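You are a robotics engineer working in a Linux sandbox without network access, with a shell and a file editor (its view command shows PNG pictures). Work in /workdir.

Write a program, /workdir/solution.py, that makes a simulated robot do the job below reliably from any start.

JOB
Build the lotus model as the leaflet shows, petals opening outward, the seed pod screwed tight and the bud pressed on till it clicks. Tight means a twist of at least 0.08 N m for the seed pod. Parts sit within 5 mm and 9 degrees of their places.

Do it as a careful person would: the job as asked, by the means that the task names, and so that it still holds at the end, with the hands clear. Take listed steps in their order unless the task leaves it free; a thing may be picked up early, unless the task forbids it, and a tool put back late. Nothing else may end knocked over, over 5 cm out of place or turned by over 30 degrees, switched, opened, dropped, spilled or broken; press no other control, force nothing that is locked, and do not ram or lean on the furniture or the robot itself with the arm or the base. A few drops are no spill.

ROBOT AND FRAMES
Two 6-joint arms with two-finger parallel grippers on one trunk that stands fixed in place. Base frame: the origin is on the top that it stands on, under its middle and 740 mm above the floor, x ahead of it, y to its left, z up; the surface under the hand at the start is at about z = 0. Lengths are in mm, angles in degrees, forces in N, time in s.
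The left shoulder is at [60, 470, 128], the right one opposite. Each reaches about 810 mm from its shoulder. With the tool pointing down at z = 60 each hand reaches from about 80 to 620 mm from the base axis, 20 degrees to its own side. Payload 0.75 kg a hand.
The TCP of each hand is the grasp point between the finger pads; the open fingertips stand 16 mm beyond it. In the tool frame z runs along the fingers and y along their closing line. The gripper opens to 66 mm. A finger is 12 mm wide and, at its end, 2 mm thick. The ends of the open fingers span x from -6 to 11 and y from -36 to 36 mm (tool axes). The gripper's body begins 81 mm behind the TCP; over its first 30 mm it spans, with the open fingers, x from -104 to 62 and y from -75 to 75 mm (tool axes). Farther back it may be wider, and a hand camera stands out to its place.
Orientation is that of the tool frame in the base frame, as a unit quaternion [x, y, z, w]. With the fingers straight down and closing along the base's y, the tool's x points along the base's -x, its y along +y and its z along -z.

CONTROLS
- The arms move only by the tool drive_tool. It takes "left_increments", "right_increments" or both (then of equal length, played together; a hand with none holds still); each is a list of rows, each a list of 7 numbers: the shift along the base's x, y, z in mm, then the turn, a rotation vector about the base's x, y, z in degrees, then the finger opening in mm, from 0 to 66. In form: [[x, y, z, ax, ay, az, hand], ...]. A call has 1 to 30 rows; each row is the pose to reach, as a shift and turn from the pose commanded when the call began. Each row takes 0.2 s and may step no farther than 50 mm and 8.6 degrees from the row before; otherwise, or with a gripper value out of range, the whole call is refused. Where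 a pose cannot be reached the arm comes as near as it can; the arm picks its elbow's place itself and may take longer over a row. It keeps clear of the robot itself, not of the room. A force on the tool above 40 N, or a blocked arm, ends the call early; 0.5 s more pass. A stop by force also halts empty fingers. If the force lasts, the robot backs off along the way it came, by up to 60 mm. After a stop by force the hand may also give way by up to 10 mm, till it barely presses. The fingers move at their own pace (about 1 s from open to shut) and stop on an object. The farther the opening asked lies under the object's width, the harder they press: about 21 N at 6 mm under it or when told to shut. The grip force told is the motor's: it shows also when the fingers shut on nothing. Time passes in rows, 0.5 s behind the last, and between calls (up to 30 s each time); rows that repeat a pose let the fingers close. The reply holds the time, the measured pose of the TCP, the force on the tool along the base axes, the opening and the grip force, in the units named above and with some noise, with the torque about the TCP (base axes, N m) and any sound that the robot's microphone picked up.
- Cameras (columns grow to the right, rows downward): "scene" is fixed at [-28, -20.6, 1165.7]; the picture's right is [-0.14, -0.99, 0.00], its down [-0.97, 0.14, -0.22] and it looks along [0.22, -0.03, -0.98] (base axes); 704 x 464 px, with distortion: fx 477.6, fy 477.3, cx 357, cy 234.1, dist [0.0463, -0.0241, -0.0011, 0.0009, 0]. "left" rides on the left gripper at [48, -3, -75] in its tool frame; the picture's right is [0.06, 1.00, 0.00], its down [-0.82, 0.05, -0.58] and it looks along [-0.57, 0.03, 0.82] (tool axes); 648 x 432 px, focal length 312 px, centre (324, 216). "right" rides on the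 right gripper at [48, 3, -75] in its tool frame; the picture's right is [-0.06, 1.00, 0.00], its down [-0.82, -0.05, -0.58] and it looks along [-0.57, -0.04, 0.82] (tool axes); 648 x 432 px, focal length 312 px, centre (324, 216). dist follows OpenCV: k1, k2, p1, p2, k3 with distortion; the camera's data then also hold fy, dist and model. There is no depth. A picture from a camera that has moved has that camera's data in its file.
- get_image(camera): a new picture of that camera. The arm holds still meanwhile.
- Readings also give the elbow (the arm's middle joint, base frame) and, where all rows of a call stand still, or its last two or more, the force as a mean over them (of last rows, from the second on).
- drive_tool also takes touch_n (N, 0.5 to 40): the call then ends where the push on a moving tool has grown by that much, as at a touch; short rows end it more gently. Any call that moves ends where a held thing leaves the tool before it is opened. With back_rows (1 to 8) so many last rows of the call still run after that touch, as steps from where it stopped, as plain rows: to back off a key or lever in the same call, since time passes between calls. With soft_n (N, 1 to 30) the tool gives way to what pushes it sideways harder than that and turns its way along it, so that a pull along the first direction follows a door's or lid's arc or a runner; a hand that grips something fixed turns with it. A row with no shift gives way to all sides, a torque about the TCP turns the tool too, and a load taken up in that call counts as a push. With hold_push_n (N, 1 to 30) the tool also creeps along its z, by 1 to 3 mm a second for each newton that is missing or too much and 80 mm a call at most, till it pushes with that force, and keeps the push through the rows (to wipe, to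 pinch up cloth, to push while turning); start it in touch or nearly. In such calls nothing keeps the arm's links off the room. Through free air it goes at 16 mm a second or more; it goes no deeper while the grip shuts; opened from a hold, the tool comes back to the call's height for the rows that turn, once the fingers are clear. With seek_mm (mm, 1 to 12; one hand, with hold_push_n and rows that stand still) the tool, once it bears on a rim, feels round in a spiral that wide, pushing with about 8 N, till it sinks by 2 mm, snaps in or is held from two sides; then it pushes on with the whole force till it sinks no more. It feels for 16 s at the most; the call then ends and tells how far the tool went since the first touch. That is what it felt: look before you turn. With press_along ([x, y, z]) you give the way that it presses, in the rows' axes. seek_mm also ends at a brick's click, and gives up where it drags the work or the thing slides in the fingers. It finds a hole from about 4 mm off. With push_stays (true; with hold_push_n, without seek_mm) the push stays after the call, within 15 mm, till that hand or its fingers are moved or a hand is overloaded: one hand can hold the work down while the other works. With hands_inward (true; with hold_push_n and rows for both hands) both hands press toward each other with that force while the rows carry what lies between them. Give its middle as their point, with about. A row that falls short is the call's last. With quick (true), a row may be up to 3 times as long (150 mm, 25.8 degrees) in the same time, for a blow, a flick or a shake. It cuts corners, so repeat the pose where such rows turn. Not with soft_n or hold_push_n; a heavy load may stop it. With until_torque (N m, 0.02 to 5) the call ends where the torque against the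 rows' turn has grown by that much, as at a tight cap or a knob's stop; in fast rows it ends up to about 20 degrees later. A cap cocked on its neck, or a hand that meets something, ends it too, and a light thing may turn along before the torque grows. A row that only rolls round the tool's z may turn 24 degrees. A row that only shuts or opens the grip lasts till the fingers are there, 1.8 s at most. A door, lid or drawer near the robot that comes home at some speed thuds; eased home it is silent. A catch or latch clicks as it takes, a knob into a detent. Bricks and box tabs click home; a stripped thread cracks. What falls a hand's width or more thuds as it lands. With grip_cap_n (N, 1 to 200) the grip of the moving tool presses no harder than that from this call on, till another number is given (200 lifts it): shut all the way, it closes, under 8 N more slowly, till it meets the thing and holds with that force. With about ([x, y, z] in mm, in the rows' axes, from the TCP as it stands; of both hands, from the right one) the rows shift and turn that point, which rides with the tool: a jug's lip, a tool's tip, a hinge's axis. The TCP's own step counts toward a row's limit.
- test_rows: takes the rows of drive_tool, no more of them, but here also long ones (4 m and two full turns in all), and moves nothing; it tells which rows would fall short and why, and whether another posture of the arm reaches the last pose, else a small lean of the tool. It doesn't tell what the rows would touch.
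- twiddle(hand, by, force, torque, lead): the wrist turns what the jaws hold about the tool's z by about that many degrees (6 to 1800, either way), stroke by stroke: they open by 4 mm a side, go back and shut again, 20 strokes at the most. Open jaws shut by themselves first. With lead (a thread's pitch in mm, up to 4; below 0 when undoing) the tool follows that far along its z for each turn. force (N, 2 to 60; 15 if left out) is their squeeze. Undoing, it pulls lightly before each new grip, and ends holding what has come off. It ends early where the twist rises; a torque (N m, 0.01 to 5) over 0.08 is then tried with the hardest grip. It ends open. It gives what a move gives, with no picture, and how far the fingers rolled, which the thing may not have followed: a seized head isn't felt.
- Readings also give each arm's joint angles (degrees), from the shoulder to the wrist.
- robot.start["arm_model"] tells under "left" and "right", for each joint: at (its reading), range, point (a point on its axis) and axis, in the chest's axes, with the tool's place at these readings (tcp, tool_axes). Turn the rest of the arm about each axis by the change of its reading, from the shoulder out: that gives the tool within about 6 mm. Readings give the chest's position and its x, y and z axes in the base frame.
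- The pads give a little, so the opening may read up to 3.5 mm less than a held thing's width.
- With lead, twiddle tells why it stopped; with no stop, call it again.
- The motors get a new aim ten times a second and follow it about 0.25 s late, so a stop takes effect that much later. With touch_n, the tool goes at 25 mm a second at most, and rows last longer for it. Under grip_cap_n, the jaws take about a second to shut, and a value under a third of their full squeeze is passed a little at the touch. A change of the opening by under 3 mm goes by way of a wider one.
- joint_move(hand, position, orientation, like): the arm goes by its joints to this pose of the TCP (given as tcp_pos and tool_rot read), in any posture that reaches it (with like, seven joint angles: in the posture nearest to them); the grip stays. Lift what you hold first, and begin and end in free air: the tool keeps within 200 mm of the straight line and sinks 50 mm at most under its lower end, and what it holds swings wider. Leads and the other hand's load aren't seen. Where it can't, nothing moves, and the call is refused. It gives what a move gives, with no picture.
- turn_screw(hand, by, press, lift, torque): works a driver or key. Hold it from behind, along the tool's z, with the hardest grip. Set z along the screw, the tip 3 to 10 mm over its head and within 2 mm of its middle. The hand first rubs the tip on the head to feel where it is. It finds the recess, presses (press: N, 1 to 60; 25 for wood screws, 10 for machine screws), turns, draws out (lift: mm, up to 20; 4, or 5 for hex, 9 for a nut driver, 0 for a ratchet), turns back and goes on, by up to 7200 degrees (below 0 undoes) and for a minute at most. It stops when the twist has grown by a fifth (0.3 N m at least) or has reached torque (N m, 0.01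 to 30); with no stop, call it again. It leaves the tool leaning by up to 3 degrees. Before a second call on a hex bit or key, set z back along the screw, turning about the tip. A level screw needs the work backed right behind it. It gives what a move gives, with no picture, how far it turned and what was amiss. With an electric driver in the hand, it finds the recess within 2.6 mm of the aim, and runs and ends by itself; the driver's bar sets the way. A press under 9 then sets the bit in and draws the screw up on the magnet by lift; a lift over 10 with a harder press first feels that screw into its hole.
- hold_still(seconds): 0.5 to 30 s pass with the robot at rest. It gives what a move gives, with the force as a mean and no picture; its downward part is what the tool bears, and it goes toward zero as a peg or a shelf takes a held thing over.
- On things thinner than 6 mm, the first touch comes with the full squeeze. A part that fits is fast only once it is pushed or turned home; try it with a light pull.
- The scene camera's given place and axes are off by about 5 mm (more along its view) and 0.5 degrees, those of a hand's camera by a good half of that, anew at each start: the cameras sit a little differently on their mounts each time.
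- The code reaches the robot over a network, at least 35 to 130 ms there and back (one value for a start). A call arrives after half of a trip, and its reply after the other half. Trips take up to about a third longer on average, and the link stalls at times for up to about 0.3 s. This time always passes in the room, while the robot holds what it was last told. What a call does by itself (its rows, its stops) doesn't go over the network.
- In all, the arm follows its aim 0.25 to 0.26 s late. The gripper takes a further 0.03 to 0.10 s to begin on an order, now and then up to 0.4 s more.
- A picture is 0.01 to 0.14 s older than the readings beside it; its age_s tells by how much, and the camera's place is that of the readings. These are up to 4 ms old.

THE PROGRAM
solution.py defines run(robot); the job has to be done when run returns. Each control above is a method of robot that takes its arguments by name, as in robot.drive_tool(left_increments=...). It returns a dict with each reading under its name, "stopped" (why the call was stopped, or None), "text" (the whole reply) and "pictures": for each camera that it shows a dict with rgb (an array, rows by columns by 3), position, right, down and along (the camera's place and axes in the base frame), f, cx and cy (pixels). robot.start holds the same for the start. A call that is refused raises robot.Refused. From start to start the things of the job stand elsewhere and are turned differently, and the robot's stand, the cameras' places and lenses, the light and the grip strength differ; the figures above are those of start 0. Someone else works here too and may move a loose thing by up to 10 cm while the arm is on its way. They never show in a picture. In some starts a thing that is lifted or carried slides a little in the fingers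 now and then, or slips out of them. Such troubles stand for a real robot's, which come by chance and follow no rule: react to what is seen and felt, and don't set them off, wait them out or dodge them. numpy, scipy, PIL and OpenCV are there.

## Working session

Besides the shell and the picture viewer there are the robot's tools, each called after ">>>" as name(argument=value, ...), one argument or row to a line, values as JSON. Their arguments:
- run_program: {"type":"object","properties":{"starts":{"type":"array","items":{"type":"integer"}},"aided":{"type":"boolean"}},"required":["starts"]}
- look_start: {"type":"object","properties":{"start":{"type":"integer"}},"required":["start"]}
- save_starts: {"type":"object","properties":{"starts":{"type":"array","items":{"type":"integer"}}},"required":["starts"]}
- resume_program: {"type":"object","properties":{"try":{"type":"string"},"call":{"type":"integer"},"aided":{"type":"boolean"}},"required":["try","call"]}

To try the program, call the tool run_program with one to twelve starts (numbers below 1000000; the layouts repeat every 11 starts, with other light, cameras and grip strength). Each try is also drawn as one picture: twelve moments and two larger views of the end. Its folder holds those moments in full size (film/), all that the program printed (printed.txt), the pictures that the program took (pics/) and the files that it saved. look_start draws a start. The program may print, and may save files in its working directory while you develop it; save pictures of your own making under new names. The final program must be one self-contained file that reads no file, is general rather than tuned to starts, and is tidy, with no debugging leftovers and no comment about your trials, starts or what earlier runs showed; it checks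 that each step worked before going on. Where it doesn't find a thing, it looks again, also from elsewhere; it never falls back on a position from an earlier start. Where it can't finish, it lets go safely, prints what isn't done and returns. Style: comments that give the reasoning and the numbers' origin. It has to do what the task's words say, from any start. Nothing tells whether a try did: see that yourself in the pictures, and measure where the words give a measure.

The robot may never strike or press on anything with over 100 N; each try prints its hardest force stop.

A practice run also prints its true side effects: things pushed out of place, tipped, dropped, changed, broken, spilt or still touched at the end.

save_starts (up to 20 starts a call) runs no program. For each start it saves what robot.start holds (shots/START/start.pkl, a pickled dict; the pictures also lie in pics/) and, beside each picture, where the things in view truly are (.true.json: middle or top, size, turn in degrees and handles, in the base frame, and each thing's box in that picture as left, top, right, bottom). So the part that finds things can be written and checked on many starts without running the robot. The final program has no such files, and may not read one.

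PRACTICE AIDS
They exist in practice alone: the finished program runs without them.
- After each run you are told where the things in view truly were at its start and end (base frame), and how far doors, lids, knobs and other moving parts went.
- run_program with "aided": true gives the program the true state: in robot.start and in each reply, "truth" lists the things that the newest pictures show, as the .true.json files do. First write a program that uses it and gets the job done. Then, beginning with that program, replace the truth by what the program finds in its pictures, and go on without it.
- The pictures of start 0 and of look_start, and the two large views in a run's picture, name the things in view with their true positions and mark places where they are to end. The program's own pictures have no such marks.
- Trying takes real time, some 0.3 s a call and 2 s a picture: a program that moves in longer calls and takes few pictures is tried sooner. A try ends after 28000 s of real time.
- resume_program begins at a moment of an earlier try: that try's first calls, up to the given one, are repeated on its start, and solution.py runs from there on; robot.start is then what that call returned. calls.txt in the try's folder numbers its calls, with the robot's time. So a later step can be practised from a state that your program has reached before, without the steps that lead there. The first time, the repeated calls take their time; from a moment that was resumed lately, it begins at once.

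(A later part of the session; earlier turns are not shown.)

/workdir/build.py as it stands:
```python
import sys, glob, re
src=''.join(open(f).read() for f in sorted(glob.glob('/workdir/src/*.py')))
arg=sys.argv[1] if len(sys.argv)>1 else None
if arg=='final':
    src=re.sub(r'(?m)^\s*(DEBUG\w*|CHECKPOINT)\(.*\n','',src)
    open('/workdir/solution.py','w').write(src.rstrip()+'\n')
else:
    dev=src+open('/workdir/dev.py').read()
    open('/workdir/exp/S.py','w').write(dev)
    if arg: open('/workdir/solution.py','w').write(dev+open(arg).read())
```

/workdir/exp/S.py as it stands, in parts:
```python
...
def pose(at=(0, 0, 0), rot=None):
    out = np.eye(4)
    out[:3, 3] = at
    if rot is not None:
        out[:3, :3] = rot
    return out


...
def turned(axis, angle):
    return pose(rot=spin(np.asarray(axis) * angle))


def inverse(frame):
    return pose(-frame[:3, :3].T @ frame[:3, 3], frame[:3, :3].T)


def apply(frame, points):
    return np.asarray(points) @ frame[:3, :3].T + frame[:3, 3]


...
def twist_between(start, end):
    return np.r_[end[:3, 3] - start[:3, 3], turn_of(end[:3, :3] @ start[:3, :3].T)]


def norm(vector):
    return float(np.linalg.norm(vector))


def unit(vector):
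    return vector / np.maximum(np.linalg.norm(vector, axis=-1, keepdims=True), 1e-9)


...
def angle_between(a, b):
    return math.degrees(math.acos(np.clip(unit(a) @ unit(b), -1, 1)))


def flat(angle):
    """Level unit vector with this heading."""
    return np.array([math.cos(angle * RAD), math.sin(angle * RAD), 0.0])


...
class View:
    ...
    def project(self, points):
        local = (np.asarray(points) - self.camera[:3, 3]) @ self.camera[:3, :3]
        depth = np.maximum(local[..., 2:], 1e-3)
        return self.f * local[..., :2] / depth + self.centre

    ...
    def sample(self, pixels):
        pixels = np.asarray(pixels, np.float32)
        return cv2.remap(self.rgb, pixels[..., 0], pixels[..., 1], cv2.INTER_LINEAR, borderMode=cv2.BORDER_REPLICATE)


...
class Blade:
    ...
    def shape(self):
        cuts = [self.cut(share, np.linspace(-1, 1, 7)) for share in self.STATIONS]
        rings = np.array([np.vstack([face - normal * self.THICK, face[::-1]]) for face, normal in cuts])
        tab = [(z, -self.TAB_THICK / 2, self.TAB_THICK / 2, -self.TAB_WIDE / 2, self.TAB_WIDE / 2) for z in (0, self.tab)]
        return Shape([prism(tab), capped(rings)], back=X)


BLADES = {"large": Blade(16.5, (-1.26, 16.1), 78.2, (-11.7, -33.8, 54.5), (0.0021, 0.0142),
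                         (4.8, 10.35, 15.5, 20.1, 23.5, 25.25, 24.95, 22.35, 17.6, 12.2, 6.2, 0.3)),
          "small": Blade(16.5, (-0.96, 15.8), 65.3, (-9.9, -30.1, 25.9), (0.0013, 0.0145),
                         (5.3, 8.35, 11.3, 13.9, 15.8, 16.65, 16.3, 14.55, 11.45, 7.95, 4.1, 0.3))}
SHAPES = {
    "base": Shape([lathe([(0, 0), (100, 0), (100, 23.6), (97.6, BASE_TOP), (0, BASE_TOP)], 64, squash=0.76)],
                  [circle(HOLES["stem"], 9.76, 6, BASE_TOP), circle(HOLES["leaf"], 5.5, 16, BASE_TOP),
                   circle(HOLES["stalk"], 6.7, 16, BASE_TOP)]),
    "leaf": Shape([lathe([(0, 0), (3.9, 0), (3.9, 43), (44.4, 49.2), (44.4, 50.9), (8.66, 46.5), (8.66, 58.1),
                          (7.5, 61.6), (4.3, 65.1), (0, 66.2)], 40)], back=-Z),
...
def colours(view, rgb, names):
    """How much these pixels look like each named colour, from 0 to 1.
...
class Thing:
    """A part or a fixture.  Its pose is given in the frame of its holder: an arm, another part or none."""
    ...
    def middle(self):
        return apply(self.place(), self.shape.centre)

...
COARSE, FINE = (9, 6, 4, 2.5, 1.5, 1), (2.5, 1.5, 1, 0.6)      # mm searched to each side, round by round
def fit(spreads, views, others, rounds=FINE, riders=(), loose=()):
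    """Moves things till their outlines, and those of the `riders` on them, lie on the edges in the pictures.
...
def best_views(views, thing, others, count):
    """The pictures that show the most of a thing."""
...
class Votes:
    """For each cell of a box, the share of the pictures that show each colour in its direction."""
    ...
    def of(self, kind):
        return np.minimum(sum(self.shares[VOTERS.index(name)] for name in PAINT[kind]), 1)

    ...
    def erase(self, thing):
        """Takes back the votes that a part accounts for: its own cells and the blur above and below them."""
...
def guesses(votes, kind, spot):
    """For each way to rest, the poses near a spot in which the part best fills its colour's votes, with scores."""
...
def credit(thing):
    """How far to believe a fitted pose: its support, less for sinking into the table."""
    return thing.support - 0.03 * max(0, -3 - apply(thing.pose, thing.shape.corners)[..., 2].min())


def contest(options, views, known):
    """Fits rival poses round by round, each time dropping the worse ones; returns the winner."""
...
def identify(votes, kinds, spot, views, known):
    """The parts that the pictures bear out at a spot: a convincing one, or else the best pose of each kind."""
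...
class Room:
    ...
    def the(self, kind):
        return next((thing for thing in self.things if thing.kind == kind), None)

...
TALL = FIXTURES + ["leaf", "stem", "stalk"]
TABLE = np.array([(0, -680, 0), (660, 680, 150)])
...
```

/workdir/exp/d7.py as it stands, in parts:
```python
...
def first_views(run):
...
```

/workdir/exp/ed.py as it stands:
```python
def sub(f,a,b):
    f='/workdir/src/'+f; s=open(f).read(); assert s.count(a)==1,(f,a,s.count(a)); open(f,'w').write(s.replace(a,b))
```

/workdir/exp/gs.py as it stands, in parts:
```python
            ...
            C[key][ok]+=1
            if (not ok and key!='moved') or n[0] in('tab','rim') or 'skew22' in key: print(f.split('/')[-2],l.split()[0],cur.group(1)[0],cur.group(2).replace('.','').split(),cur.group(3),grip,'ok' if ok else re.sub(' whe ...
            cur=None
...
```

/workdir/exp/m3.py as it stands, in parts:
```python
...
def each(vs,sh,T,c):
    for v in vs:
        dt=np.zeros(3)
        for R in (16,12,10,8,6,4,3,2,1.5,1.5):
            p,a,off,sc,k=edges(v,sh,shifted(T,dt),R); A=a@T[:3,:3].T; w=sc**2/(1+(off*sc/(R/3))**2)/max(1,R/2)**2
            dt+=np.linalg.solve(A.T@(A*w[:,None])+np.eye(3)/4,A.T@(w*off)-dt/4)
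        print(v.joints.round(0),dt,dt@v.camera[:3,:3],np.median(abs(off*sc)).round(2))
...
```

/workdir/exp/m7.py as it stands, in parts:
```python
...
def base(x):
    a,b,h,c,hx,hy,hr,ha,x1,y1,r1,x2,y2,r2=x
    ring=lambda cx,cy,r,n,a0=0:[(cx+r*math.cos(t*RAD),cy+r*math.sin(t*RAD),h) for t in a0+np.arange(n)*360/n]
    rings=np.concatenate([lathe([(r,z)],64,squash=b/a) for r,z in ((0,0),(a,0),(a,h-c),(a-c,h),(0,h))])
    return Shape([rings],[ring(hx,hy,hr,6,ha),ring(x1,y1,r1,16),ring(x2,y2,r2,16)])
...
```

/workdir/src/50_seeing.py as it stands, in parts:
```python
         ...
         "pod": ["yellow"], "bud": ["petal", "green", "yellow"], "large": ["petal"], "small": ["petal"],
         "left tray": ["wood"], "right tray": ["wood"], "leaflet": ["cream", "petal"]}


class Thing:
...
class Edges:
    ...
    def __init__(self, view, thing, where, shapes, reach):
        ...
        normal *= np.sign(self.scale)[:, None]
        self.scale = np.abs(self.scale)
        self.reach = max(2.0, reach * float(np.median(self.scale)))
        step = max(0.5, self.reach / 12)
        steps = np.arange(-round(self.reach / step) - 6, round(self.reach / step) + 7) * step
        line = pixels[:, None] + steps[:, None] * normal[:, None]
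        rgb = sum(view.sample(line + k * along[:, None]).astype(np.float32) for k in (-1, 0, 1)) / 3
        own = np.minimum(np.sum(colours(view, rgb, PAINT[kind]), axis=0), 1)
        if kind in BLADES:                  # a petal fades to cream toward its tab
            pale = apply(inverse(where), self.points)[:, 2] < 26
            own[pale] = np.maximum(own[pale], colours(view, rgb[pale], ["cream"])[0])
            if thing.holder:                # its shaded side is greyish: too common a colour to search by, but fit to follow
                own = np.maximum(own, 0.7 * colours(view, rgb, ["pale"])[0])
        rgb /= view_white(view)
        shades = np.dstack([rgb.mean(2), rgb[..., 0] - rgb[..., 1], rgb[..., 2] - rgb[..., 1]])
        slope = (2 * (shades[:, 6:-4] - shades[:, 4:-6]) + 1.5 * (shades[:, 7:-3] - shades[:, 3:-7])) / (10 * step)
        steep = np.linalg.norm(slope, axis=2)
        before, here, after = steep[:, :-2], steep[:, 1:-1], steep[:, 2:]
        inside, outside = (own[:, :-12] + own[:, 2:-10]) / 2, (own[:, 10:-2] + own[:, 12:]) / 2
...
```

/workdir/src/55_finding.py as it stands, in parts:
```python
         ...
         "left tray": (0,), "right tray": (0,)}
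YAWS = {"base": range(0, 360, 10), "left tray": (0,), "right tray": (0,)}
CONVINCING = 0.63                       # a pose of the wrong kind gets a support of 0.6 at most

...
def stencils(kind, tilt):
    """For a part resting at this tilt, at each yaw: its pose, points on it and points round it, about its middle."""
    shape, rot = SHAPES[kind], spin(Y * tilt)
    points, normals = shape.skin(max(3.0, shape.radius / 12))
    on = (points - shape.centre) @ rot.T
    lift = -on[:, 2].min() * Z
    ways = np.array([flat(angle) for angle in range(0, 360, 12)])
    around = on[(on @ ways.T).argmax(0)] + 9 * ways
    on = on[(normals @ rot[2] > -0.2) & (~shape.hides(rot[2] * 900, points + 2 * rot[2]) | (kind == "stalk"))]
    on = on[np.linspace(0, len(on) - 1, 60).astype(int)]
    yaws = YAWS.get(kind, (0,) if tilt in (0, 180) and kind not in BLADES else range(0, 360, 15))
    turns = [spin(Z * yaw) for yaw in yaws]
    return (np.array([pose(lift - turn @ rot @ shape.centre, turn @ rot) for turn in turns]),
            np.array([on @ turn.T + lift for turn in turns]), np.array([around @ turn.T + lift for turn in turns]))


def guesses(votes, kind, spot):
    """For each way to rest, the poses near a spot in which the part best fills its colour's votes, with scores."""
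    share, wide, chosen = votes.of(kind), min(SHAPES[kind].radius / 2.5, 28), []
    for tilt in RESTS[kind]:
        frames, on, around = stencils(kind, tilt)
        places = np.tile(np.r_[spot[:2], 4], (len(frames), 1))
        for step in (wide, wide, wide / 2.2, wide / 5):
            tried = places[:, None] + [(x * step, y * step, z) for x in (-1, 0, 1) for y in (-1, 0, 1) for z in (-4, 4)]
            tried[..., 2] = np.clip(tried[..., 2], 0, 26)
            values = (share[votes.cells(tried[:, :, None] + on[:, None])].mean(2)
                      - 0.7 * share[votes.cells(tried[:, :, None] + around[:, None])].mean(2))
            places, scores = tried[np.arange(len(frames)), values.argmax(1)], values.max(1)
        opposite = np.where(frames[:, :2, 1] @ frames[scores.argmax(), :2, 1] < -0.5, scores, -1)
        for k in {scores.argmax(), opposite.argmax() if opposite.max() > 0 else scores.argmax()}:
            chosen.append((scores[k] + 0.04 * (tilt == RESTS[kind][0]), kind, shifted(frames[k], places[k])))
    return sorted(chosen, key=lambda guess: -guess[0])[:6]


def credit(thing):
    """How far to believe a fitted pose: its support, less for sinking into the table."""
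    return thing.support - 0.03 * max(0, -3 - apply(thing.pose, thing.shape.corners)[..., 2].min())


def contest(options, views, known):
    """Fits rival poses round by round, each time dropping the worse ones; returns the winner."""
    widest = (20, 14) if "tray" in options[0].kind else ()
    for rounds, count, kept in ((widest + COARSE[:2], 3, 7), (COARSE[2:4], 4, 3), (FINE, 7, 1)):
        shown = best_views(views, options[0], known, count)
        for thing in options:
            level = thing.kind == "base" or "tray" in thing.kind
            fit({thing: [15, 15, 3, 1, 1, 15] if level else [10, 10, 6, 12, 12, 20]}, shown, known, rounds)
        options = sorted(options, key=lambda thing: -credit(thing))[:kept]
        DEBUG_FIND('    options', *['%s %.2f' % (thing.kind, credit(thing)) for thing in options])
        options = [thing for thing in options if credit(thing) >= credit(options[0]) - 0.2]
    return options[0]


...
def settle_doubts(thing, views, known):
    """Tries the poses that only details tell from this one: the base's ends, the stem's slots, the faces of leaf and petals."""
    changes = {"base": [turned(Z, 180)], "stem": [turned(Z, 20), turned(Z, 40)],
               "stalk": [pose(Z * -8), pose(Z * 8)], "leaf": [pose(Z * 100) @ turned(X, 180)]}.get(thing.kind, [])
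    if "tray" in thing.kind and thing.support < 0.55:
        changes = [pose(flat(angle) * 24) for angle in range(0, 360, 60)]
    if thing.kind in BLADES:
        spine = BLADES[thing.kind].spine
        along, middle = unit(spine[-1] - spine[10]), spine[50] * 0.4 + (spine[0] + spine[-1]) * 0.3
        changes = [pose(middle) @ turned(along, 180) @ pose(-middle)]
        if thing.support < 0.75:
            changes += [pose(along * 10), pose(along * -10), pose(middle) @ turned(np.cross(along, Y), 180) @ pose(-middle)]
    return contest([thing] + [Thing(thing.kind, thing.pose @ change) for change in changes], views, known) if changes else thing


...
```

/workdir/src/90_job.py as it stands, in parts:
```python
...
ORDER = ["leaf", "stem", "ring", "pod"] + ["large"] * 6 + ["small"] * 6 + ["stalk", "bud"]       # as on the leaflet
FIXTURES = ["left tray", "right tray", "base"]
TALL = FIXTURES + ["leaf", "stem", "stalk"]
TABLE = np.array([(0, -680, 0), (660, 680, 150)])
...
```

```bash
cd /workdir/exp; export OMP_NUM_THREADS=1 OPENBLAS_NUM_THREADS=1; cat > d8.py <<'EOF'
from d7 import *
S.VERBOSE=False
rows=[]
for run,spot in (('017_start47',(488,-272,0)),('017_start47',(448,-288,8)),('019_start76',(316,-272,4)),('016_start43',(312,-264,8))):
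    B,V=first_views(run); room=B.room; known=[t for t in room.things if t.kind in TALL+['pole','foot','leaflet']]
    spot=np.array(spot,float); low=spot*[1,1,0]-[80,80,0]; votes=Votes(V,low,low+[160,160,80],known)
    k=int(spot[2]//4)+1; sh=votes.of('small')[:,:,k]; im=cv2.resize((np.dstack([sh]*3)*255).astype(np.uint8)[::-1,::-1],None,fx=8,fy=8,interpolation=cv2.INTER_NEAREST)
    gs=guesses(votes,'small',spot); print(run,[(round(float(g[0]),2),round(angle_between(g[2][:3,2],Z))) for g in gs])
    for g,c in zip(gs,[(255,0,0),(0,255,0),(0,0,255),(255,255,0),(0,255,255),(255,0,255)]):
        P=apply(g[2],np.array([[0,0,0],BLADES['small'].spine[-1]])); q=((low+162-P)[:,[1,0]]*2).astype(int); cv2.arrowedLine(im,tuple(q[0].tolist()),tuple(q[1].tolist()),c,1)
    tiles=[im]
    for v in best_views(V,Thing('small',gs[0][2]),known,2):
        pts=np.array([(x,y,spot[2]+4) for x in low[0]+162-np.arange(328)/2 for y in low[1]+162-np.arange(328)/2]); t=v.sample(v.project(pts).reshape(328,328,2)).astype(np.uint8); tiles.append(t)
        c=colours(v,t,['petal','cream','pale']); tiles.append((np.dstack(c)*255).astype(np.uint8))
    rows.append(np.hstack(tiles))
cv2.imwrite('../v/a.png',np.vstack(rows)[...,::-1])
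EOF
python3 d8.py
```

```text
017_start47 [(0.75, 67), (0.71, 67), (0.69, 115), (0.67, 115), (0.62, 48), (0.62, 86)]
017_start47 [(0.76, 67), (0.71, 67), (0.69, 115), (0.67, 115), (0.64, 48), (0.62, 48)]
019_start76 [(0.73, 67), (0.67, 67), (0.64, 115), (0.62, 115), (0.62, 48), (0.61, 48)]
016_start43 [(0.66, 67), (0.62, 67), (0.58, 115), (0.54, 48), (0.53, 115), (0.51, 86)]
```

View /workdir/v/a.png

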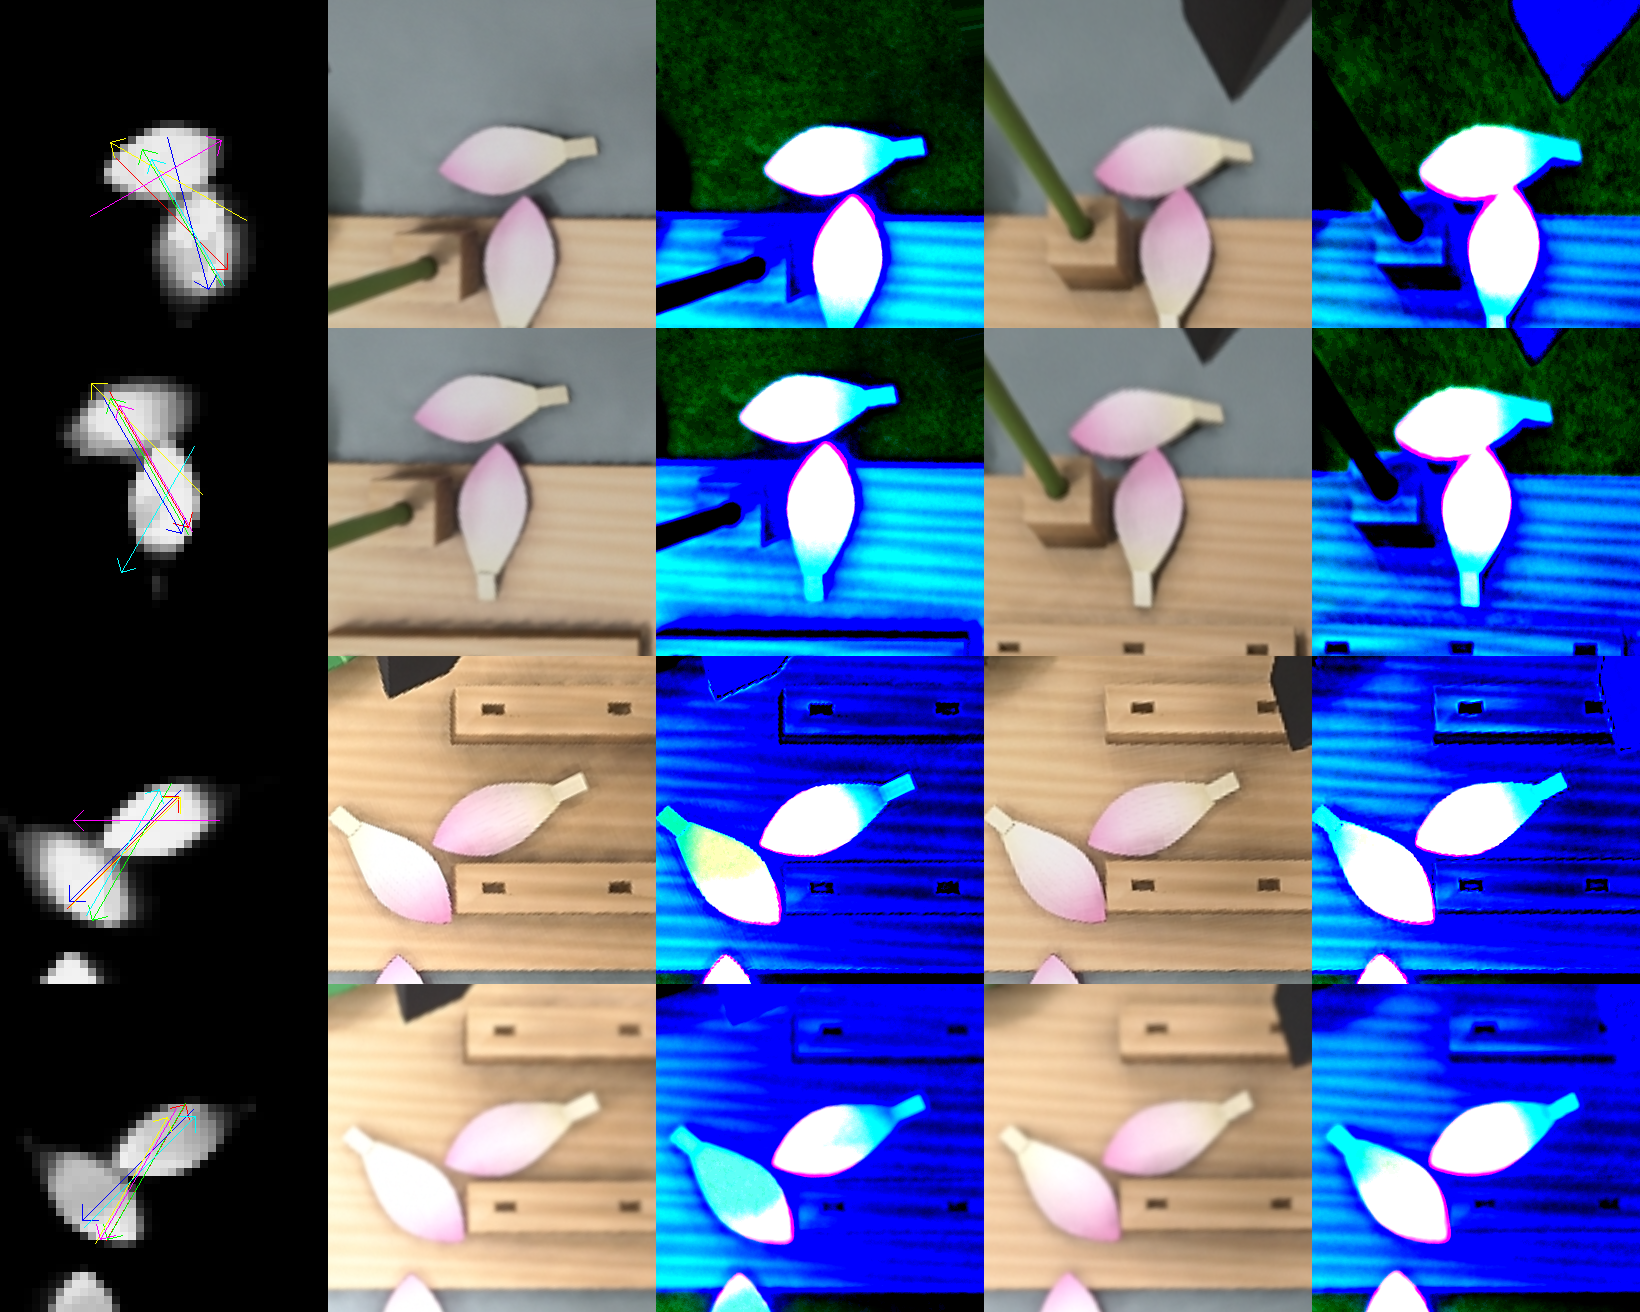

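```bash
cd /workdir/exp; export OMP_NUM_THREADS=1 OPENBLAS_NUM_THREADS=1; cat > p.py <<'EOF'
from ed import sub
sub('55_finding.py', '''    lift = -on[:, 2].min() * Z
    ways = np.array([flat(angle) for angle in range(0, 360, 12)])
    around = on[(on @ ways.T).argmax(0)] + 9 * ways
''', '''    lift = -on[:, 2].min() * Z
    if kind in BLADES:
        points, normals, on = (each[points[:, 2] > CREAM] for each in (points, normals, on))
    ways = unit(np.array([flat(angle) for angle in range(0, 360, 12)]) / np.ptp(on, axis=0))       # evenly round a long part too
    around = on[(on @ ways.T).argmax(0)] + 9 * ways
''')
sub('50_seeing.py', '''        if kind in BLADES:                  # a petal fades to cream toward its tab
            pale = apply(inverse(where), self.points)[:, 2] < 26
''', '''        if kind in BLADES:
            pale = apply(inverse(where), self.points)[:, 2] < CREAM
''')
sub('50_seeing.py', '''"leaflet": ["cream", "petal"]}
''', '''"leaflet": ["cream", "petal"]}
CREAM = 26                             # up to this height a petal is cream, not pink
''')
EOF
python3 p.py; cd ..; python3 build.py; cd exp; python3 d8.py;  R=$(cd ../runs; ls -d 019_* 017_* 016_*); A=$(echo $R | tr ' ' '\n' | awk 'NR%2'); B=$(echo $R | tr ' ' '\n' | awk 'NR%2==0'); timeout 540 python3 d7.py $A > /tmp/a.log 2>&1 & timeout 540 python3 d7.py $B > /tmp/b.log 2>&1; wait; cat /tmp/a.log /tmp/b.log | sort | cut -c1-230
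```

```text
017_start47 [(0.78, 67), (0.76, 67), (0.72, 115), (0.7, 115), (0.68, 86), (0.63, 86)]
017_start47 [(0.77, 67), (0.74, 86), (0.73, 67), (0.72, 115), (0.68, 115), (0.68, 48)]
019_start76 [(0.81, 67), (0.79, 67), (0.77, 86), (0.73, 115), (0.71, 115), (0.7, 86)]
016_start43 [(0.68, 67), (0.66, 67), (0.64, 86), (0.58, 115), (0.57, 86), (0.57, 115)]
016_start31 34 25s ['base'] bud [184, -99, 29] 0.67 t1
016_start33 34 31s [] base [216, -111, 12] 0.59 t0 leaf [130, -315, 67] 0.74 t179 bud [355, -161, 14] 0.72 t100
016_start34 34 24s [] bud [475, 55, 29] 0.65 t0
016_start39 34 24s [] leaf [203, -203, 67] 0.75 t179 bud [336, -405, 21] 0.66 t100
016_start40 34 24s [] bud [229, -108, 31] 0.70 t1
016_start41 34 25s [] bud [187, -218, 29] 0.75 t1
016_start43 34 32s [] right tray [352, -273, 14] 0.57 t0 ring [187, -325, 12] 0.55 t1 bud [190, -41, 30] 0.57 t0
016_start46 34 25s [] ring [104, -209, 13] 0.56 t0 bud [259, -247, 39] 0.65 t0
017_start44 34 27s [] leaf [130, -316, 67] 0.76 t178 small [293, -501, 18] 0.87 t84 bud [355, -161, 13] 0.74 t101
017_start45 34 25s [] bud [474, 55, 29] 0.62 t0
017_start47 34 27s [] bud [138, -112, 28] 0.66 t1
017_start48 34 25s [] bud [364, -28, 15] 0.70 t90
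017_start49 34 33s [] right tray [356, -222, 15] 0.56 t0 ring [526, -207, 13] 0.53 t1 bud [450, -177, 39] 0.55 t1
017_start50 34 26s [] ring [530, -310, 11] 0.55 t1 bud [336, -405, 23] 0.62 t100
017_start51 34 25s [] bud [228, -108, 31] 0.72 t1
017_start52 34 26s [] ring [591, -284, 11] 0.59 t1 bud [186, -219, 29] 0.72 t1
017_start53 34 31s [] right tray [355, -324, 14] 0.58 t0 bud [184, -100, 29] 0.65 t0
017_start54 34 24s [] bud [190, -42, 30] 0.65 t0
017_start57 34 26s [] ring [103, -208, 13] 0.59 t0 bud [258, -247, 39] 0.64 t0
019_start66 34 27s [] base [214, -111, 12] 0.60 t1 bud [354, -160, 13] 0.74 t100
019_start67 34 25s [] bud [474, 55, 28] 0.63 t0
019_start69 34 27s [] bud [138, -114, 29] 0.65 t1
019_start70 34 23s [] bud [364, -28, 15] 0.73 t89
019_start71 34 28s [] bud [451, -176, 39] 0.68 t1
019_start72 34 29s [] right tray [362, -323, 13] 0.59 t0 bud [336, -404, 23] 0.61 t100
019_start73 34 25s [] base [398, 68, 14] 0.55 t0 bud [228, -108, 31] 0.67 t2
019_start74 34 22s [] bud [187, -219, 29] 0.75 t0
019_start75 34 25s [] ring [567, -320, 10] 0.55 t1 bud [183, -99, 29] 0.66 t1
019_start76 34 21s [] small [319, -278, 13] 0.80 t116 bud [189, -42, 30] 0.66 t1
019_start79 34 31s [] ring [104, -209, 13] 0.58 t1 bud [259, -247, 39] 0.70 t1 small [499, -392, 9] 0.58 t62 small [406, -355, 13] 0.57 t67
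```

```bash
cd /workdir/exp; export OMP_NUM_THREADS=1 OPENBLAS_NUM_THREADS=1; python3 d7.py 016_start31 > /tmp/a.log 2>&1; grep -A12 -E "spot (blue|wood)" /tmp/a.log | cut -c1-150 | head -60
```

```text
   spot wood [ 344. -348.    0.] 0.85
     options right tray 0.63 left tray 0.48
     options right tray 0.52 left tray 0.39
     options right tray 0.64
   spot wood [336. 264.   0.] 0.85
     options left tray 0.64
     options left tray 0.57
     options left tray 0.76
   spot blue [340. -16.  28.] 0.93
     options base 0.30 base 0.30
     options base 0.26 base 0.24
     options base 0.26
     options base 0.31 base 0.30
     options base 0.27 base 0.26
     options base 0.26
   spot green [ 388. -212.   64.] 0.96
     options leaf 0.77 stem 0.31 stem 0.31 stem 0.30 leaf 0.30 leaf 0.28 stem 0.28
     options leaf 0.76
     options leaf 0.76
     options leaf 0.78 leaf 0.77
     options leaf 0.76 leaf 0.72
```

```bash
cd /workdir/exp; export OMP_NUM_THREADS=1 OPENBLAS_NUM_THREADS=1; cat > d9.py <<'EOF'
from d7 import *
S.VERBOSE=False
import scipy.ndimage as ni
for run in sys.argv[1:]:
    B,V=first_views(run); room=B.room; base=room.the('base'); known=[t for t in room.things if t.kind in ['pole','foot','leaflet','left tray','right tray']]
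    low=base.middle*[1,1,0]-[200,200,0]; votes=Votes(V,low,low+[400,400,60],known)
    sh=votes.of('base'); b=SHAPES['base'].radius/3.5/4; st=ni.gaussian_filter(sh[...,:8],(b,b,1.5)); cell=np.unravel_index(st.argmax(),st.shape); spot=votes.low+np.array(cell)*4
    print(run,(spot-base.middle).round(),*[(round(float(g[0]),2),(g[2][:3,3]-base.pose[:3,3]).round().tolist(),round(float(twist_between(base.pose,g[2])[5]))) for g in guesses(votes,'base',spot)])
EOF
python3 d9.py 016_start31 016_start33 019_start73 019_start75 017_start53 019_start66 019_start70 019_start71 019_start74 2>&1 | cut -c1-200
```

```text
016_start31 [ 0. 16. 16.] (0.71, [0.0, 3.0, 13.0], -179) (0.68, [0.0, 1.0, 13.0], 1)
016_start33 [28. 16. 16.] (0.54, [-6.0, 3.0, 1.0], 174) (0.52, [15.0, 6.0, 13.0], 54)
019_start73 [ 8. -0.  6.] (0.73, [-5.0, -0.0, 19.0], 2) (0.71, [-5.0, -0.0, 19.0], -178)
019_start75 [ 0. 16. 17.] (0.7, [0.0, 3.0, 14.0], -179) (0.64, [0.0, 3.0, 14.0], 1)
017_start53 [ 0. 16. 16.] (0.72, [0.0, 3.0, 13.0], -179) (0.69, [0.0, 1.0, 21.0], 1)
019_start66 [16. 16. 16.] (0.59, [-2.0, 3.0, 1.0], 174) (0.57, [3.0, -2.0, 1.0], -6)
019_start70 [20.  0.  0.] (0.69, [5.0, 0.0, 9.0], 4) (0.66, [5.0, 0.0, 9.0], -176)
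019_start71 [ 4. -8.  3.] (0.65, [-2.0, -1.0, 20.0], -166) (0.64, [-2.0, -1.0, 20.0], 4)
019_start74 [12. -4.  4.] (0.67, [-1.0, 3.0, 13.0], -171) (0.66, [2.0, -4.0, 1.0], -11)
```

```bash
cd /workdir/exp; export OMP_NUM_THREADS=1 OPENBLAS_NUM_THREADS=1; cat > p.py <<'EOF'
from ed import sub
sub('90_job.py', '''FIXTURES = ["left tray", "right tray", "base"]
''', '')
sub('55_finding.py', '''YAWS = {"base": range(0, 360, 10), "left tray": (0,), "right tray": (0,)}
''', '''FIXTURES = ["left tray", "right tray", "base"]     # these stand level on the table; a part may lie on them
YAWS = {"base": range(0, 360, 10), "left tray": (0,), "right tray": (0,)}
''')
sub('55_finding.py', '''np.clip(tried[..., 2], 0, 26)''', '''np.clip(tried[..., 2], 0, 0 if kind in FIXTURES else 26)''')
sub('55_finding.py', '''    widest = (20, 14) if "tray" in options[0].kind else ()
    for rounds, count, kept in ((widest + COARSE[:2], 3, 7), (COARSE[2:4], 4, 3), (FINE, 7, 1)):
        shown = best_views(views, options[0], known, count)
        for thing in options:
            level = thing.kind == "base" or "tray" in thing.kind
            fit({thing: [15, 15, 3, 1, 1, 15] if level else [10, 10, 6, 12, 12, 20]}, shown, known, rounds)
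''', '''    widest, spread = ((20, 14), [15, 15, 3, 1, 1, 15]) if options[0].kind in FIXTURES else ((), [10, 10, 6, 12, 12, 20])
    for rounds, count, kept in ((widest + COARSE[:2], 3, 7), (COARSE[2:4], 4, 3), (FINE, 7, 1)):
        shown = best_views(views, options[0], known, count)
        for thing in options:
            fit({thing: spread}, shown, known, rounds)
''')
EOF
python3 p.py; cd ..; python3 build.py; cd exp; R=$(cd ../runs; ls -d 019_* 017_* 016_* 018_*); A=$(echo $R | tr ' ' '\n' | awk 'NR%2'); B=$(echo $R | tr ' ' '\n' | awk 'NR%2==0'); timeout 575 python3 d7.py $A > /tmp/a.log 2>&1 & timeout 575 python3 d7.py $B > /tmp/b.log 2>&1; wait; cat /tmp/a.log /tmp/b.log | sort | sed -E 's/(ring|bud) \[[^]]*\] 0\.[5-9][0-9] t[0-9]+//g' | cut -c1-200
```

```text
016_start31 34 25s [] 
016_start33 34 27s [] base [216, -111, 12] 0.59 t0 leaf [130, -315, 67] 0.74 t179 
016_start34 34 24s [] 
016_start39 34 17s [] leaf [203, -203, 67] 0.75 t179 
016_start40 34 25s [] 
016_start41 34 18s [] 
016_start43 34 32s [] right tray [352, -273, 14] 0.57 t0  
016_start46 34 20s []  
017_start44 34 28s [] leaf [130, -316, 67] 0.76 t178 small [293, -501, 18] 0.87 t84 
017_start45 34 18s [] 
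017_start47 34 27s [] 
017_start48 34 20s [] 
017_start49 34 35s [] right tray [356, -222, 15] 0.56 t0  
017_start50 34 29s []  
017_start51 34 26s [] 
017_start52 34 25s []  
017_start53 34 25s [] right tray [355, -324, 14] 0.58 t0 
017_start54 34 21s [] 
017_start57 34 23s []  
018_start55 34 20s [] 
018_start56 34 24s ['bud'] base [322, 47, 12] 0.60 t1
018_start63 34 23s [] 
018_start65 34 20s [] small [321, -278, 13] 0.79 t116 
018_start68 34 22s [] 
019_start66 34 20s [] base [214, -111, 12] 0.60 t1 
019_start67 34 24s [] 
019_start69 34 21s [] 
019_start70 34 20s [] 
019_start71 34 22s [] 
019_start72 34 21s [] right tray [362, -323, 13] 0.59 t0 
019_start73 34 19s [] base [398, 68, 14] 0.55 t0 
019_start74 34 18s [] 
019_start75 34 27s []  
019_start76 34 20s [] small [319, -278, 13] 0.80 t116 
019_start79 34 23s []   small [499, -392, 9] 0.58 t62 small [406, -355, 13] 0.57 t67
```

```bash
cd /workdir/exp; export OMP_NUM_THREADS=1 OPENBLAS_NUM_THREADS=1; for r in 019_start66 017_start44 016_start33 016_start39 019_start72 017_start50 018_start55; do grep -h stock ../runs/$r/log.txt | grep -oE "leaf \[[^]]*\] [0-9.]+"; done; python3 d7.py 018_start56 > /tmp/a.log 2>&1 & python3 d7.py 017_start44 > /tmp/b.log 2>&1; wait; grep -A7 -E "spot petal \[4[67]..  *[456]" /tmp/a.log | cut -c1-150; grep -A7 "spot green" /tmp/b.log | cut -c1-150 | head -30
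```

```text
leaf [129, -316, 32] 0.76
leaf [131, -316, 32] 0.76
leaf [130, -316, 33] 0.73
leaf [203, -203, 33] 0.74
leaf [204, -203, 33] 0.71
leaf [203, -203, 68] 0.71
leaf [131, -316, 33] 0.76
   spot green [352.  72. 100.] 0.97
     options stem 0.48 stem 0.31 stalk 0.26 stem 0.26
     options stem 0.40 stem 0.16
     options stem 0.50
     options stem 0.92 stem 0.90 stem 0.78
     options stem 0.88 stem 0.88 stem 0.88
     options stem 0.88
   spot green [ 144. -280.  120.] 0.9
     options leaf 0.79 leaf 0.54 leaf 0.48 leaf 0.25 stalk 0.23 stalk 0.20 leaf 0.18
     options leaf 0.77
     options leaf 0.76
     options leaf 0.83 leaf 0.78
     options leaf 0.76 leaf 0.75
     options leaf 0.76
   spot green [ 348. -184.   24.] 0.83
     options stalk 0.25
     options stalk 0.16
     options stalk 0.12
     options stalk 0.28 stalk 0.26 stalk 0.26
     options stalk 0.17 stalk 0.15 stalk 0.15
     options stalk 0.15
   spot green [ 216. -352.  140.] 0.81
     options stalk 0.09 stalk 0.07 stalk 0.07
     options stalk 0.08 stalk 0.04 stalk 0.03
     options stalk 0.07
     options stalk 0.12 stalk 0.11 stalk 0.11
     options stalk 0.08 stalk 0.08 stalk 0.06
     options stalk 0.08
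   spot green [  64. -340.    0.] 0.7
     options stalk 0.07 stalk 0.02
```

```bash
cd /workdir/exp; export OMP_NUM_THREADS=1 OPENBLAS_NUM_THREADS=1; grep -h stock ../runs/018_start56/log.txt | grep -oE "bud \[[^]]*\] [0-9.]+"; grep -E "found;" ../runs/018_start56/log.txt | head -3; grep -A3 "spot petal" /tmp/a.log | cut -c1-130 | tail -32
```

```text
bud [475, 55, 29] 0.65
  71   126 found; missing ['bud']
 139   275 found; missing ['bud']
 151   302 found; missing []
     options small 0.90
--
   spot petal [ 428. -132.   28.] 0.82
     options small 0.92 small 0.91 small 0.75 bud 0.74 bud 0.70 bud 0.68 bud 0.66
     options small 0.86 small 0.85 small 0.84
     options small 0.87
--
   spot petal [ 464. -360.   12.] 0.82
     options small 0.91 small 0.87 small 0.79 bud 0.67 bud 0.65 small 0.62 small 0.60
     options small 0.85 small 0.85 small 0.66
     options small 0.83
--
   spot petal [ 408. -252.   16.] 0.78
     options small 0.92 small 0.86 small 0.83 bud 0.58 bud 0.56 bud 0.52 small 0.47
     options small 0.82 small 0.81 small 0.62
     options small 0.88
--
   spot petal [480.  56.  28.] 0.76
     options bud 0.70 bud 0.63 bud 0.42 bud 0.39 bud 0.36
     options bud 0.44 bud 0.39
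     options bud 0.38
   spot petal [660. 680.  28.] 0.3
     options bud 0.11 bud 0.11 bud 0.10 bud 0.09 bud 0.08
     options bud 0.09 bud 0.08 bud 0.06
     options bud 0.08
   spot petal [ 244. -636.   28.] 0.26
   spot petal [ 340. -660.   28.] 0.26
   spot petal [ 296. -644.   28.] 0.26
   spot petal [600. 680.  28.] 0.25
     options bud 0.19 bud 0.16 bud 0.10 bud 0.06
     options bud 0.07 bud 0.04 bud -0.00
     options bud 0.11
```

```bash
cd /workdir/exp; export OMP_NUM_THREADS=1 OPENBLAS_NUM_THREADS=1; cat > d10.py <<'EOF'
from d7 import *
S.VERBOSE=False
for run in sys.argv[2:]:
    kind=sys.argv[1]
    B,V=first_views(run); room=B.room; t=room.the(kind); known=[o for o in room.things if o is not t]
    low=t.middle*[1,1,0]-[80,80,0]; votes=Votes(V,low,low+[160,160,80],known)
    print(run,t.pose[:3,3].round(),round(angle_between(t.pose[:3,2],Z)))
    for g in guesses(votes,kind,t.middle)[:4]:
        o=Thing(kind,g[2]); a=(o.middle-t.middle).round(); ta=round(angle_between(o.pose[:3,2],t.pose[:3,2])); contest([o],V,known)
        print('   %.2f'%g[0],a,ta,'->','%.2f'%credit(o),(o.middle-t.middle).round(),round(angle_between(o.pose[:3,2],t.pose[:3,2])))
EOF
python3 d10.py bud 018_start56 017_start49 019_start76 019_start72 019_start70 2>&1 | cut -c1-200
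```

```text
018_start56 [475.  55.  -2.] 0
   0.74 [0. 0. 2.] 0 -> 0.59 [ 0. -0.  0.] 0
   0.70 [-7. -3.  4.] 65 -> 0.36 [1. 0. 2.] 43
   0.63 [-6. -3. -0.] 90 -> 0.23 [ 1. -0.  0.] 93
   0.57 [ 0. -0. -0.] 90 -> 0.23 [3. 1. 0.] 106
017_start49 [ 450. -177.    9.] 1
   0.68 [ 0.  0. -5.] 1 -> 0.56 [-0.  0.  0.] 0
   0.63 [0. 0. 1.] 64 -> 0.35 [ 1. -0.  0.] 13
   0.58 [-3.  3. -2.] 89 -> 0.26 [-6.  1.  3.] 69
   0.55 [ 7. -7.  1.] 66 -> 0.19 [  9. -12.   9.] 80
019_start76 [ 326. -297.    7.] 87
   0.58 [-3. 13.  8.] 8 -> 0.45 [-0.  0.  1.] 3
   0.56 [0. 0. 8.] 172 -> 0.29 [ 2. -4.  0.] 169
   0.56 [-3. -3. 12.] 151 -> 0.26 [ 1. -3.  0.] 165
   0.55 [-3. 13. 12.] 23 -> 0.46 [-0.  0.  0.] 0
019_start72 [ 315. -425.   28.] 100
   0.56 [-3. -3. -2.] 165 -> 0.37 [-2. -2.  1.] 174
   0.49 [ 0.  0. -6.] 162 -> 0.31 [-3. -3.  0.] 169
   0.49 [ 0.  0. -6.] 10 -> 0.61 [-0. -0. -0.] 0
   0.44 [-3.  0. -2.] 35 -> 0.60 [-0. -0. -0.] 0
019_start70 [353. -56.  14.] 89
   0.61 [-3.  0.  2.] 8 -> 0.73 [-0. -0.  0.] 0
   0.60 [-3.  6.  6.] 32 -> 0.72 [ 0. -0. -0.] 0
   0.60 [-7.  0. 10.] 146 -> 0.38 [-1. -2.  1.] 163
   0.59 [-9. -3.  6.] 172 -> 0.39 [-1. -3.  1.] 166
```

```bash
cd /workdir/exp; export OMP_NUM_THREADS=1 OPENBLAS_NUM_THREADS=1; cat > p.py <<'EOF'
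from ed import sub
sub('55_finding.py', '''    """How far to believe a fitted pose: its support, less for sinking into the table."""
    return thing.support - 0.03 * max(0, -3 - apply(thing.pose, thing.shape.corners)[..., 2].min())
''', '''    """How far to believe a fitted pose: its support, less for sinking into the table or floating above the trays' rails."""
    lowest = apply(thing.pose, thing.shape.corners)[..., 2].min()
    return thing.support - 0.03 * max(0, -3 - lowest) - 0.1 * (lowest > 28)
''')
sub('55_finding.py', '''"stem": [turned(Z, 20), turned(Z, 40)],
''', '''"stem": [turned(Z, 20), turned(Z, 40)], "bud": [pose(Z * -6), pose(Z * 6)],
''')
EOF
python3 p.py; cd ..; python3 build.py; cd exp; python3 d7.py 018_start56 017_start44 017_start50 017_start49 016_start43 > /tmp/a.log 2>&1 & python3 d7.py 016_start33 016_start39 019_start66 019_start72 019_start67 > /tmp/b.log 2>&1; wait; cat /tmp/a.log /tmp/b.log | cut -c1-200
```

```text
018_start56 34 18s ['bud'] base [322, 47, 12] 0.60 t1
017_start44 34 25s [] small [293, -501, 18] 0.87 t84 bud [355, -161, 13] 0.74 t101
017_start50 34 23s [] leaf [203, -203, 34] 0.70 t0 ring [530, -310, 11] 0.55 t1 bud [336, -405, 23] 0.62 t100
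017_start49 34 24s [] right tray [356, -222, 15] 0.56 t0 ring [526, -207, 13] 0.53 t1 bud [450, -177, 39] 0.57 t2
016_start43 34 23s [] right tray [352, -273, 14] 0.57 t0 ring [187, -325, 12] 0.55 t1 bud [190, -41, 30] 0.55 t1
016_start33 34 23s [] base [216, -111, 12] 0.59 t0 bud [355, -161, 14] 0.70 t101
016_start39 34 22s [] bud [336, -405, 21] 0.66 t100
019_start66 34 22s [] base [214, -111, 12] 0.60 t1 bud [354, -160, 13] 0.74 t100
019_start72 34 21s [] right tray [362, -323, 13] 0.59 t0 bud [336, -404, 23] 0.61 t100
019_start67 34 22s [] bud [474, 55, 28] 0.64 t0
```

```bash
cd /workdir; awk '$1>=840 && $1<=960' runs/019_start79/log.txt | sed 's/where=.*//' | cut -c1-170; echo; awk '$1>=535 && $1<=645' runs/019_start70/log.txt | sed 's/where=.*//' | cut -c1-170
```

```text
 841  1442   sight small [np.float64(0.83)] moved=[ 0.2  0.  -0.6 -0.  -0.4 -0. ]
 841  1442   watch 0.78 0.64 0.63 foot=[0.35 0.13 0.69] held=[-0.   0.  -0.1  0.   0.1 -0.1] base=[-0.2  0.1 -0.2  0.3] shift=[ 1.4 -0.2 -0.1]
 846  1446   watch 0.55 0.67 0.79 foot=[0.88 0.63 0.63] held=[-2.3 -0.3  0.3 -0.9 -3.2 -1.6] base=[ 0.1 -1.1  0.2 -0.2] shift=[ 0.8  0.2 -0.2]
 846  1446   sits small 0.55 113 [0.88 0.63 0.63] [ 3.22  0.87 -1.6 ]
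 846  1446 plan right [ 406. -355.   13.] tab -1 0 1 2 -18 0 cost=19.36 brushed=0
 850  1458   sight small [np.float64(0.57)] moved=[-0.1  0.1 -0.1  1.5  0.1 -0.2]
 856  1466   at grasp 2.86 [ 0.82 -1.12  2.93 -0.07 -1.16 -0.56]
 856  1466 TROUBLE the fingers did not get round the small petal 
 871  1491   tray left tray 0.82 53 [-0.4  2.3  0.   0.  -0.   0.1]
 871  1491   tray right tray 0.7 856 [-0.4  0.3  0.  -0.  -0.   0. ]
 871  1491 found; missing []
 871  1491 plan right [ 406. -355.   13.] tab 1 15 1 2 -18 0 cost=22.06 brushed=0
 873  1498   sight small [np.float64(0.68)] moved=[-0.1  1.  -0.5  0.2  0.4 -0.1]
 879  1506   at grasp 3.29 [ 0.73 -1.48  3.35  0.05 -1.15 -0.84]
 879  1506 TROUBLE the fingers did not get round the small petal 
 894  1531   tray left tray 0.8 55 [-0.2  2.9  0.   0.  -0.  -0. ]
 894  1531   tray right tray 0.68 858 [ 0.1  0.2  0.  -0.   0.  -0. ]
 894  1531 found; missing []
 894  1531 plan right [ 406. -354.   13.] tab -1 15 1 2 -18 0 cost=26.75 brushed=0
 897  1539   sight small [np.float64(0.55)] moved=[-0.4 -0.1  0.   0.8 -0.1 -0.1]
 903  1547   at grasp 2.88 [ 0.9  -0.58  2.99 -0.37 -0.93 -0.59]
 903  1547 TROUBLE the fingers did not get round the small petal 
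 919  1574   tray left tray 0.8 54 [-0.2  1.5 -0.   0.  -0.  -0.1]
 919  1574   tray right tray 0.69 856 [-0.4  0.1 -0.1  0.   0.  -0.1]
 919  1574 found; missing []
 919  1574 push right [ 405. -354.   13.] [ 0. 79.  0.] cost=5.09 lean=20.0
 923  1587   sight small [np.float64(0.44)] moved=[-0.2  0.3  0.2  0.3  0.8  0. ]
 923  1587 TROUBLE the small petal is not where it was 
 937  1610   tray left tray 0.79 55 [-0.1  2.6  0.   0.  -0.  -0.1]
 937  1610   tray right tray 0.68 862 [-0. -0.  0. -0.  0.  0.]
 937  1610 found; missing []
 937  1610 plan right [ 405. -354.   13.] tab -1 0 1 2 -18 0 cost=19.87 brushed=0
 941  1624   sight small [np.float64(0.59)] moved=[-0.2  0.2 -0.   0.1  0.7  0.1]
 947  1632   at grasp 1.98 [ 0.44 -0.35  2.1  -0.52 -0.97 -0.29]
 949  1634   gripped tab -1 0 1 2 -18 0 opening=8.0 width=8.85
 951  1636   sight small [np.float64(0.6), np.float64(0.56), np.float64(0.57), np.float64(0.35), np.float64(0.4), np.float64(0.38), np.float64(0.16), np.float64(0.17), np
 951  1636 next right fit=inf relay=13.01 grasp=across 0.55 0 1 0 -1 8 at=[ 220. -200.  240.]
 955  1645   sight small [np.float64(0.92)] moved=[ 0.5 -1.  -1.2 -1.3 -2.3 -0.9]
 957  1650   sight small [np.float64(0.91)] moved=[-0.2 -0.5 -0.3  0.7 -0.3  0.2]
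 960  1655   at grasp 0.89 [ 0.16 -0.14 -0.84  0.32 -0.05  0.05]

 537   935   watch 0.35 0.78 0.56 foot=[-0.15 -0.96 -1.41] held=[-3.   1.7 -0.1  0.3 -2.7  6.5] base=[ 0.3 -0.8 -0.   0.4] shift=[0.1 0.8 0.4]
 537   935   sits large 0.35 163 [-0.15 -0.96 -1.41] [-1.08 -2.51  6.5 ]
 548   955 inspect base 0.71 0.71
 548   955   sits large 0.88 292 [-0.27  0.36  0.49] [-0.04  3.58  0.12]
 548   955 plan left [486. 304.   2.] across 0.55 0 1 -15 1 3 cost=24.6 brushed=0
 550   962   sight large [np.float64(0.95)] moved=[-0.4  0.6 -1.   0.3  0.2  0.2]
 556   970   at grasp 3.36 [-0.65 -1.08  3.36 -0.31 -1.61 -0.46]
 556   970 TROUBLE the fingers did not get round the large petal 
 571   994   tray right tray 0.7 87 [-0.7 -2.8  0.  -0.  -0.  -0.1]
 571   994   tray left tray 0.7 631 [-0.2 -0.1  0.3  0.   0.1 -0.1]
 571   994 found; missing []
 571   994 plan left [486. 304.   2.] across 0.55 0 -1 -15 1 3 cost=25.65 brushed=0
 573   998   sight large [np.float64(0.94)] moved=[-0.2  0.2 -1.1 -0.7  0.3  0.1]
 579  1006   at grasp 2.74 [-0.41 -0.58  2.71 -0.13 -1.05  0.03]
 579  1006 TROUBLE the fingers did not get round the large petal 
 594  1029   tray right tray 0.69 87 [-1.2 -2.4  0.  -0.   0.  -0.3]
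 594  1029   tray left tray 0.71 631 [ 0.1  0.1  0.1  0.   0.1 -0. ]
 594  1029 found; missing []
 594  1029 plan left [486. 304.   2.] across 0.55 0 1 30 1 3 cost=28.12 brushed=0
 596  1034   sight large [np.float64(0.9)] moved=[-0.9 -0.8 -1.3 -0.7  0.4  0.2]
 602  1042   at grasp 2.97 [ 0.7   1.9   3.13  0.73 -0.65  1.19]
 602  1042 TROUBLE the fingers did not get round the large petal 
 617  1065   tray right tray 0.76 85 [-1.  -2.7  0.  -0.  -0.  -0.4]
 617  1065   tray left tray 0.7 632 [-0.2 -0.3 -0.1  0.   0.  -0. ]
 617  1065 found; missing []
 617  1065 push left [486. 304.   2.] [ 15. -25.   0.] cost=6.79 lean=20.0
 619  1073   sight large [np.float64(0.8)] moved=[ 0.6 -0.1 -0.2 -0.7  0.1 -0.8]
 622  1078   at grasp 0.94 [ 1.36  0.21  0.05 -0.   -0.11  0.38]
 634  1101   tray right tray 0.7 107 [-0.8 -2.4  0.  -0.   0.  -0.2]
 634  1101   tray left tray 0.74 475 [-0.   0.1  0.1 -0.   0.   0.1]
 634  1101 found; missing []
 634  1101 plan left [498. 279.   2.] across 0.65 0 -1 30 1 8 cost=22.91 brushed=0
 636  1106   sight large [np.float64(0.86)] moved=[-0.9 -0.6 -0.6 -0.6  0.4  0.2]
 642  1114   at grasp 1.47 [ 0.33  0.53  1.46 -0.19  0.01  0.08]
 644  1116   gripped across 0.65 0 -1 30 1 8 opening=48.6 width=47.3
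```

```bash
cd /workdir/exp; export OMP_NUM_THREADS=1 OPENBLAS_NUM_THREADS=1; cat > d11.py <<'EOF'
from d7 import *
S.VERBOSE=False
B,V=first_views('018_start56'); room=B.room; t=room.the('bud'); known=[o for o in room.things if o is not t]
votes=Votes(V,TABLE[0],[660,680,80],known); spot=np.array([480,56,28.])
for g in guesses(votes,'bud',spot):
    o=Thing('bud',g[2]); a=(o.middle-t.middle).round(); ta=round(angle_between(o.pose[:3,2],t.pose[:3,2])); contest([o],V,known)
    print('   %.2f'%g[0],a,ta,'->','%.2f'%credit(o),(o.middle-t.middle).round(),round(angle_between(o.pose[:3,2],t.pose[:3,2])))
for o in known:
    if norm(o.middle-t.middle)<120: print(o.kind,o.middle.round())
S.VERBOSE=True
print([(o.support,(o.middle-t.middle).round()) for o in identify(votes,['bud'],spot,V,known)])
for o in known:
    if o.kind=='small': votes.erase(o)
print([(o.support,(o.middle-t.middle).round()) for o in identify(votes,['bud'],spot,V,known)])
EOF
python3 d11.py 2>&1 | cut -c1-200; python3 d7.py 018_start56 | grep -A8 -E "spot petal \[480" | cut -c1-150
```

```text
   0.72 [-1.  1.  6.] 0 -> 0.36 [0. 0. 3.] 21
   0.71 [-5.  1.  4.] 65 -> 0.38 [-1.  1.  5.] 26
   0.63 [-10.  -2.  -0.] 90 -> 0.21 [-6.  2.  2.] 104
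   0.58 [ 2.  3. -0.] 90 -> 0.23 [5. 3. 1.] 94
   0.55 [-3.  1.  4.] 65 -> 0.22 [ 6. -0.  5.] 59
small [490. -39.   2.]
[(0.4065172995860634, array([-0.,  1.,  4.]))]
[(0.4065172995860634, array([-0.,  1.,  4.]))]
   spot petal [480.  56.  28.] 0.76
     options bud 0.70 bud 0.63 bud 0.42 bud 0.39 bud 0.36
     options bud 0.44 bud 0.39
     options bud 0.38
     options bud 0.77 bud 0.77 bud 0.76
     options bud 0.46 bud 0.45 bud 0.45
     options bud 0.41
   spot petal [660. 680.  28.] 0.3
     options bud 0.11 bud 0.11 bud 0.10 bud 0.09 bud 0.08
```

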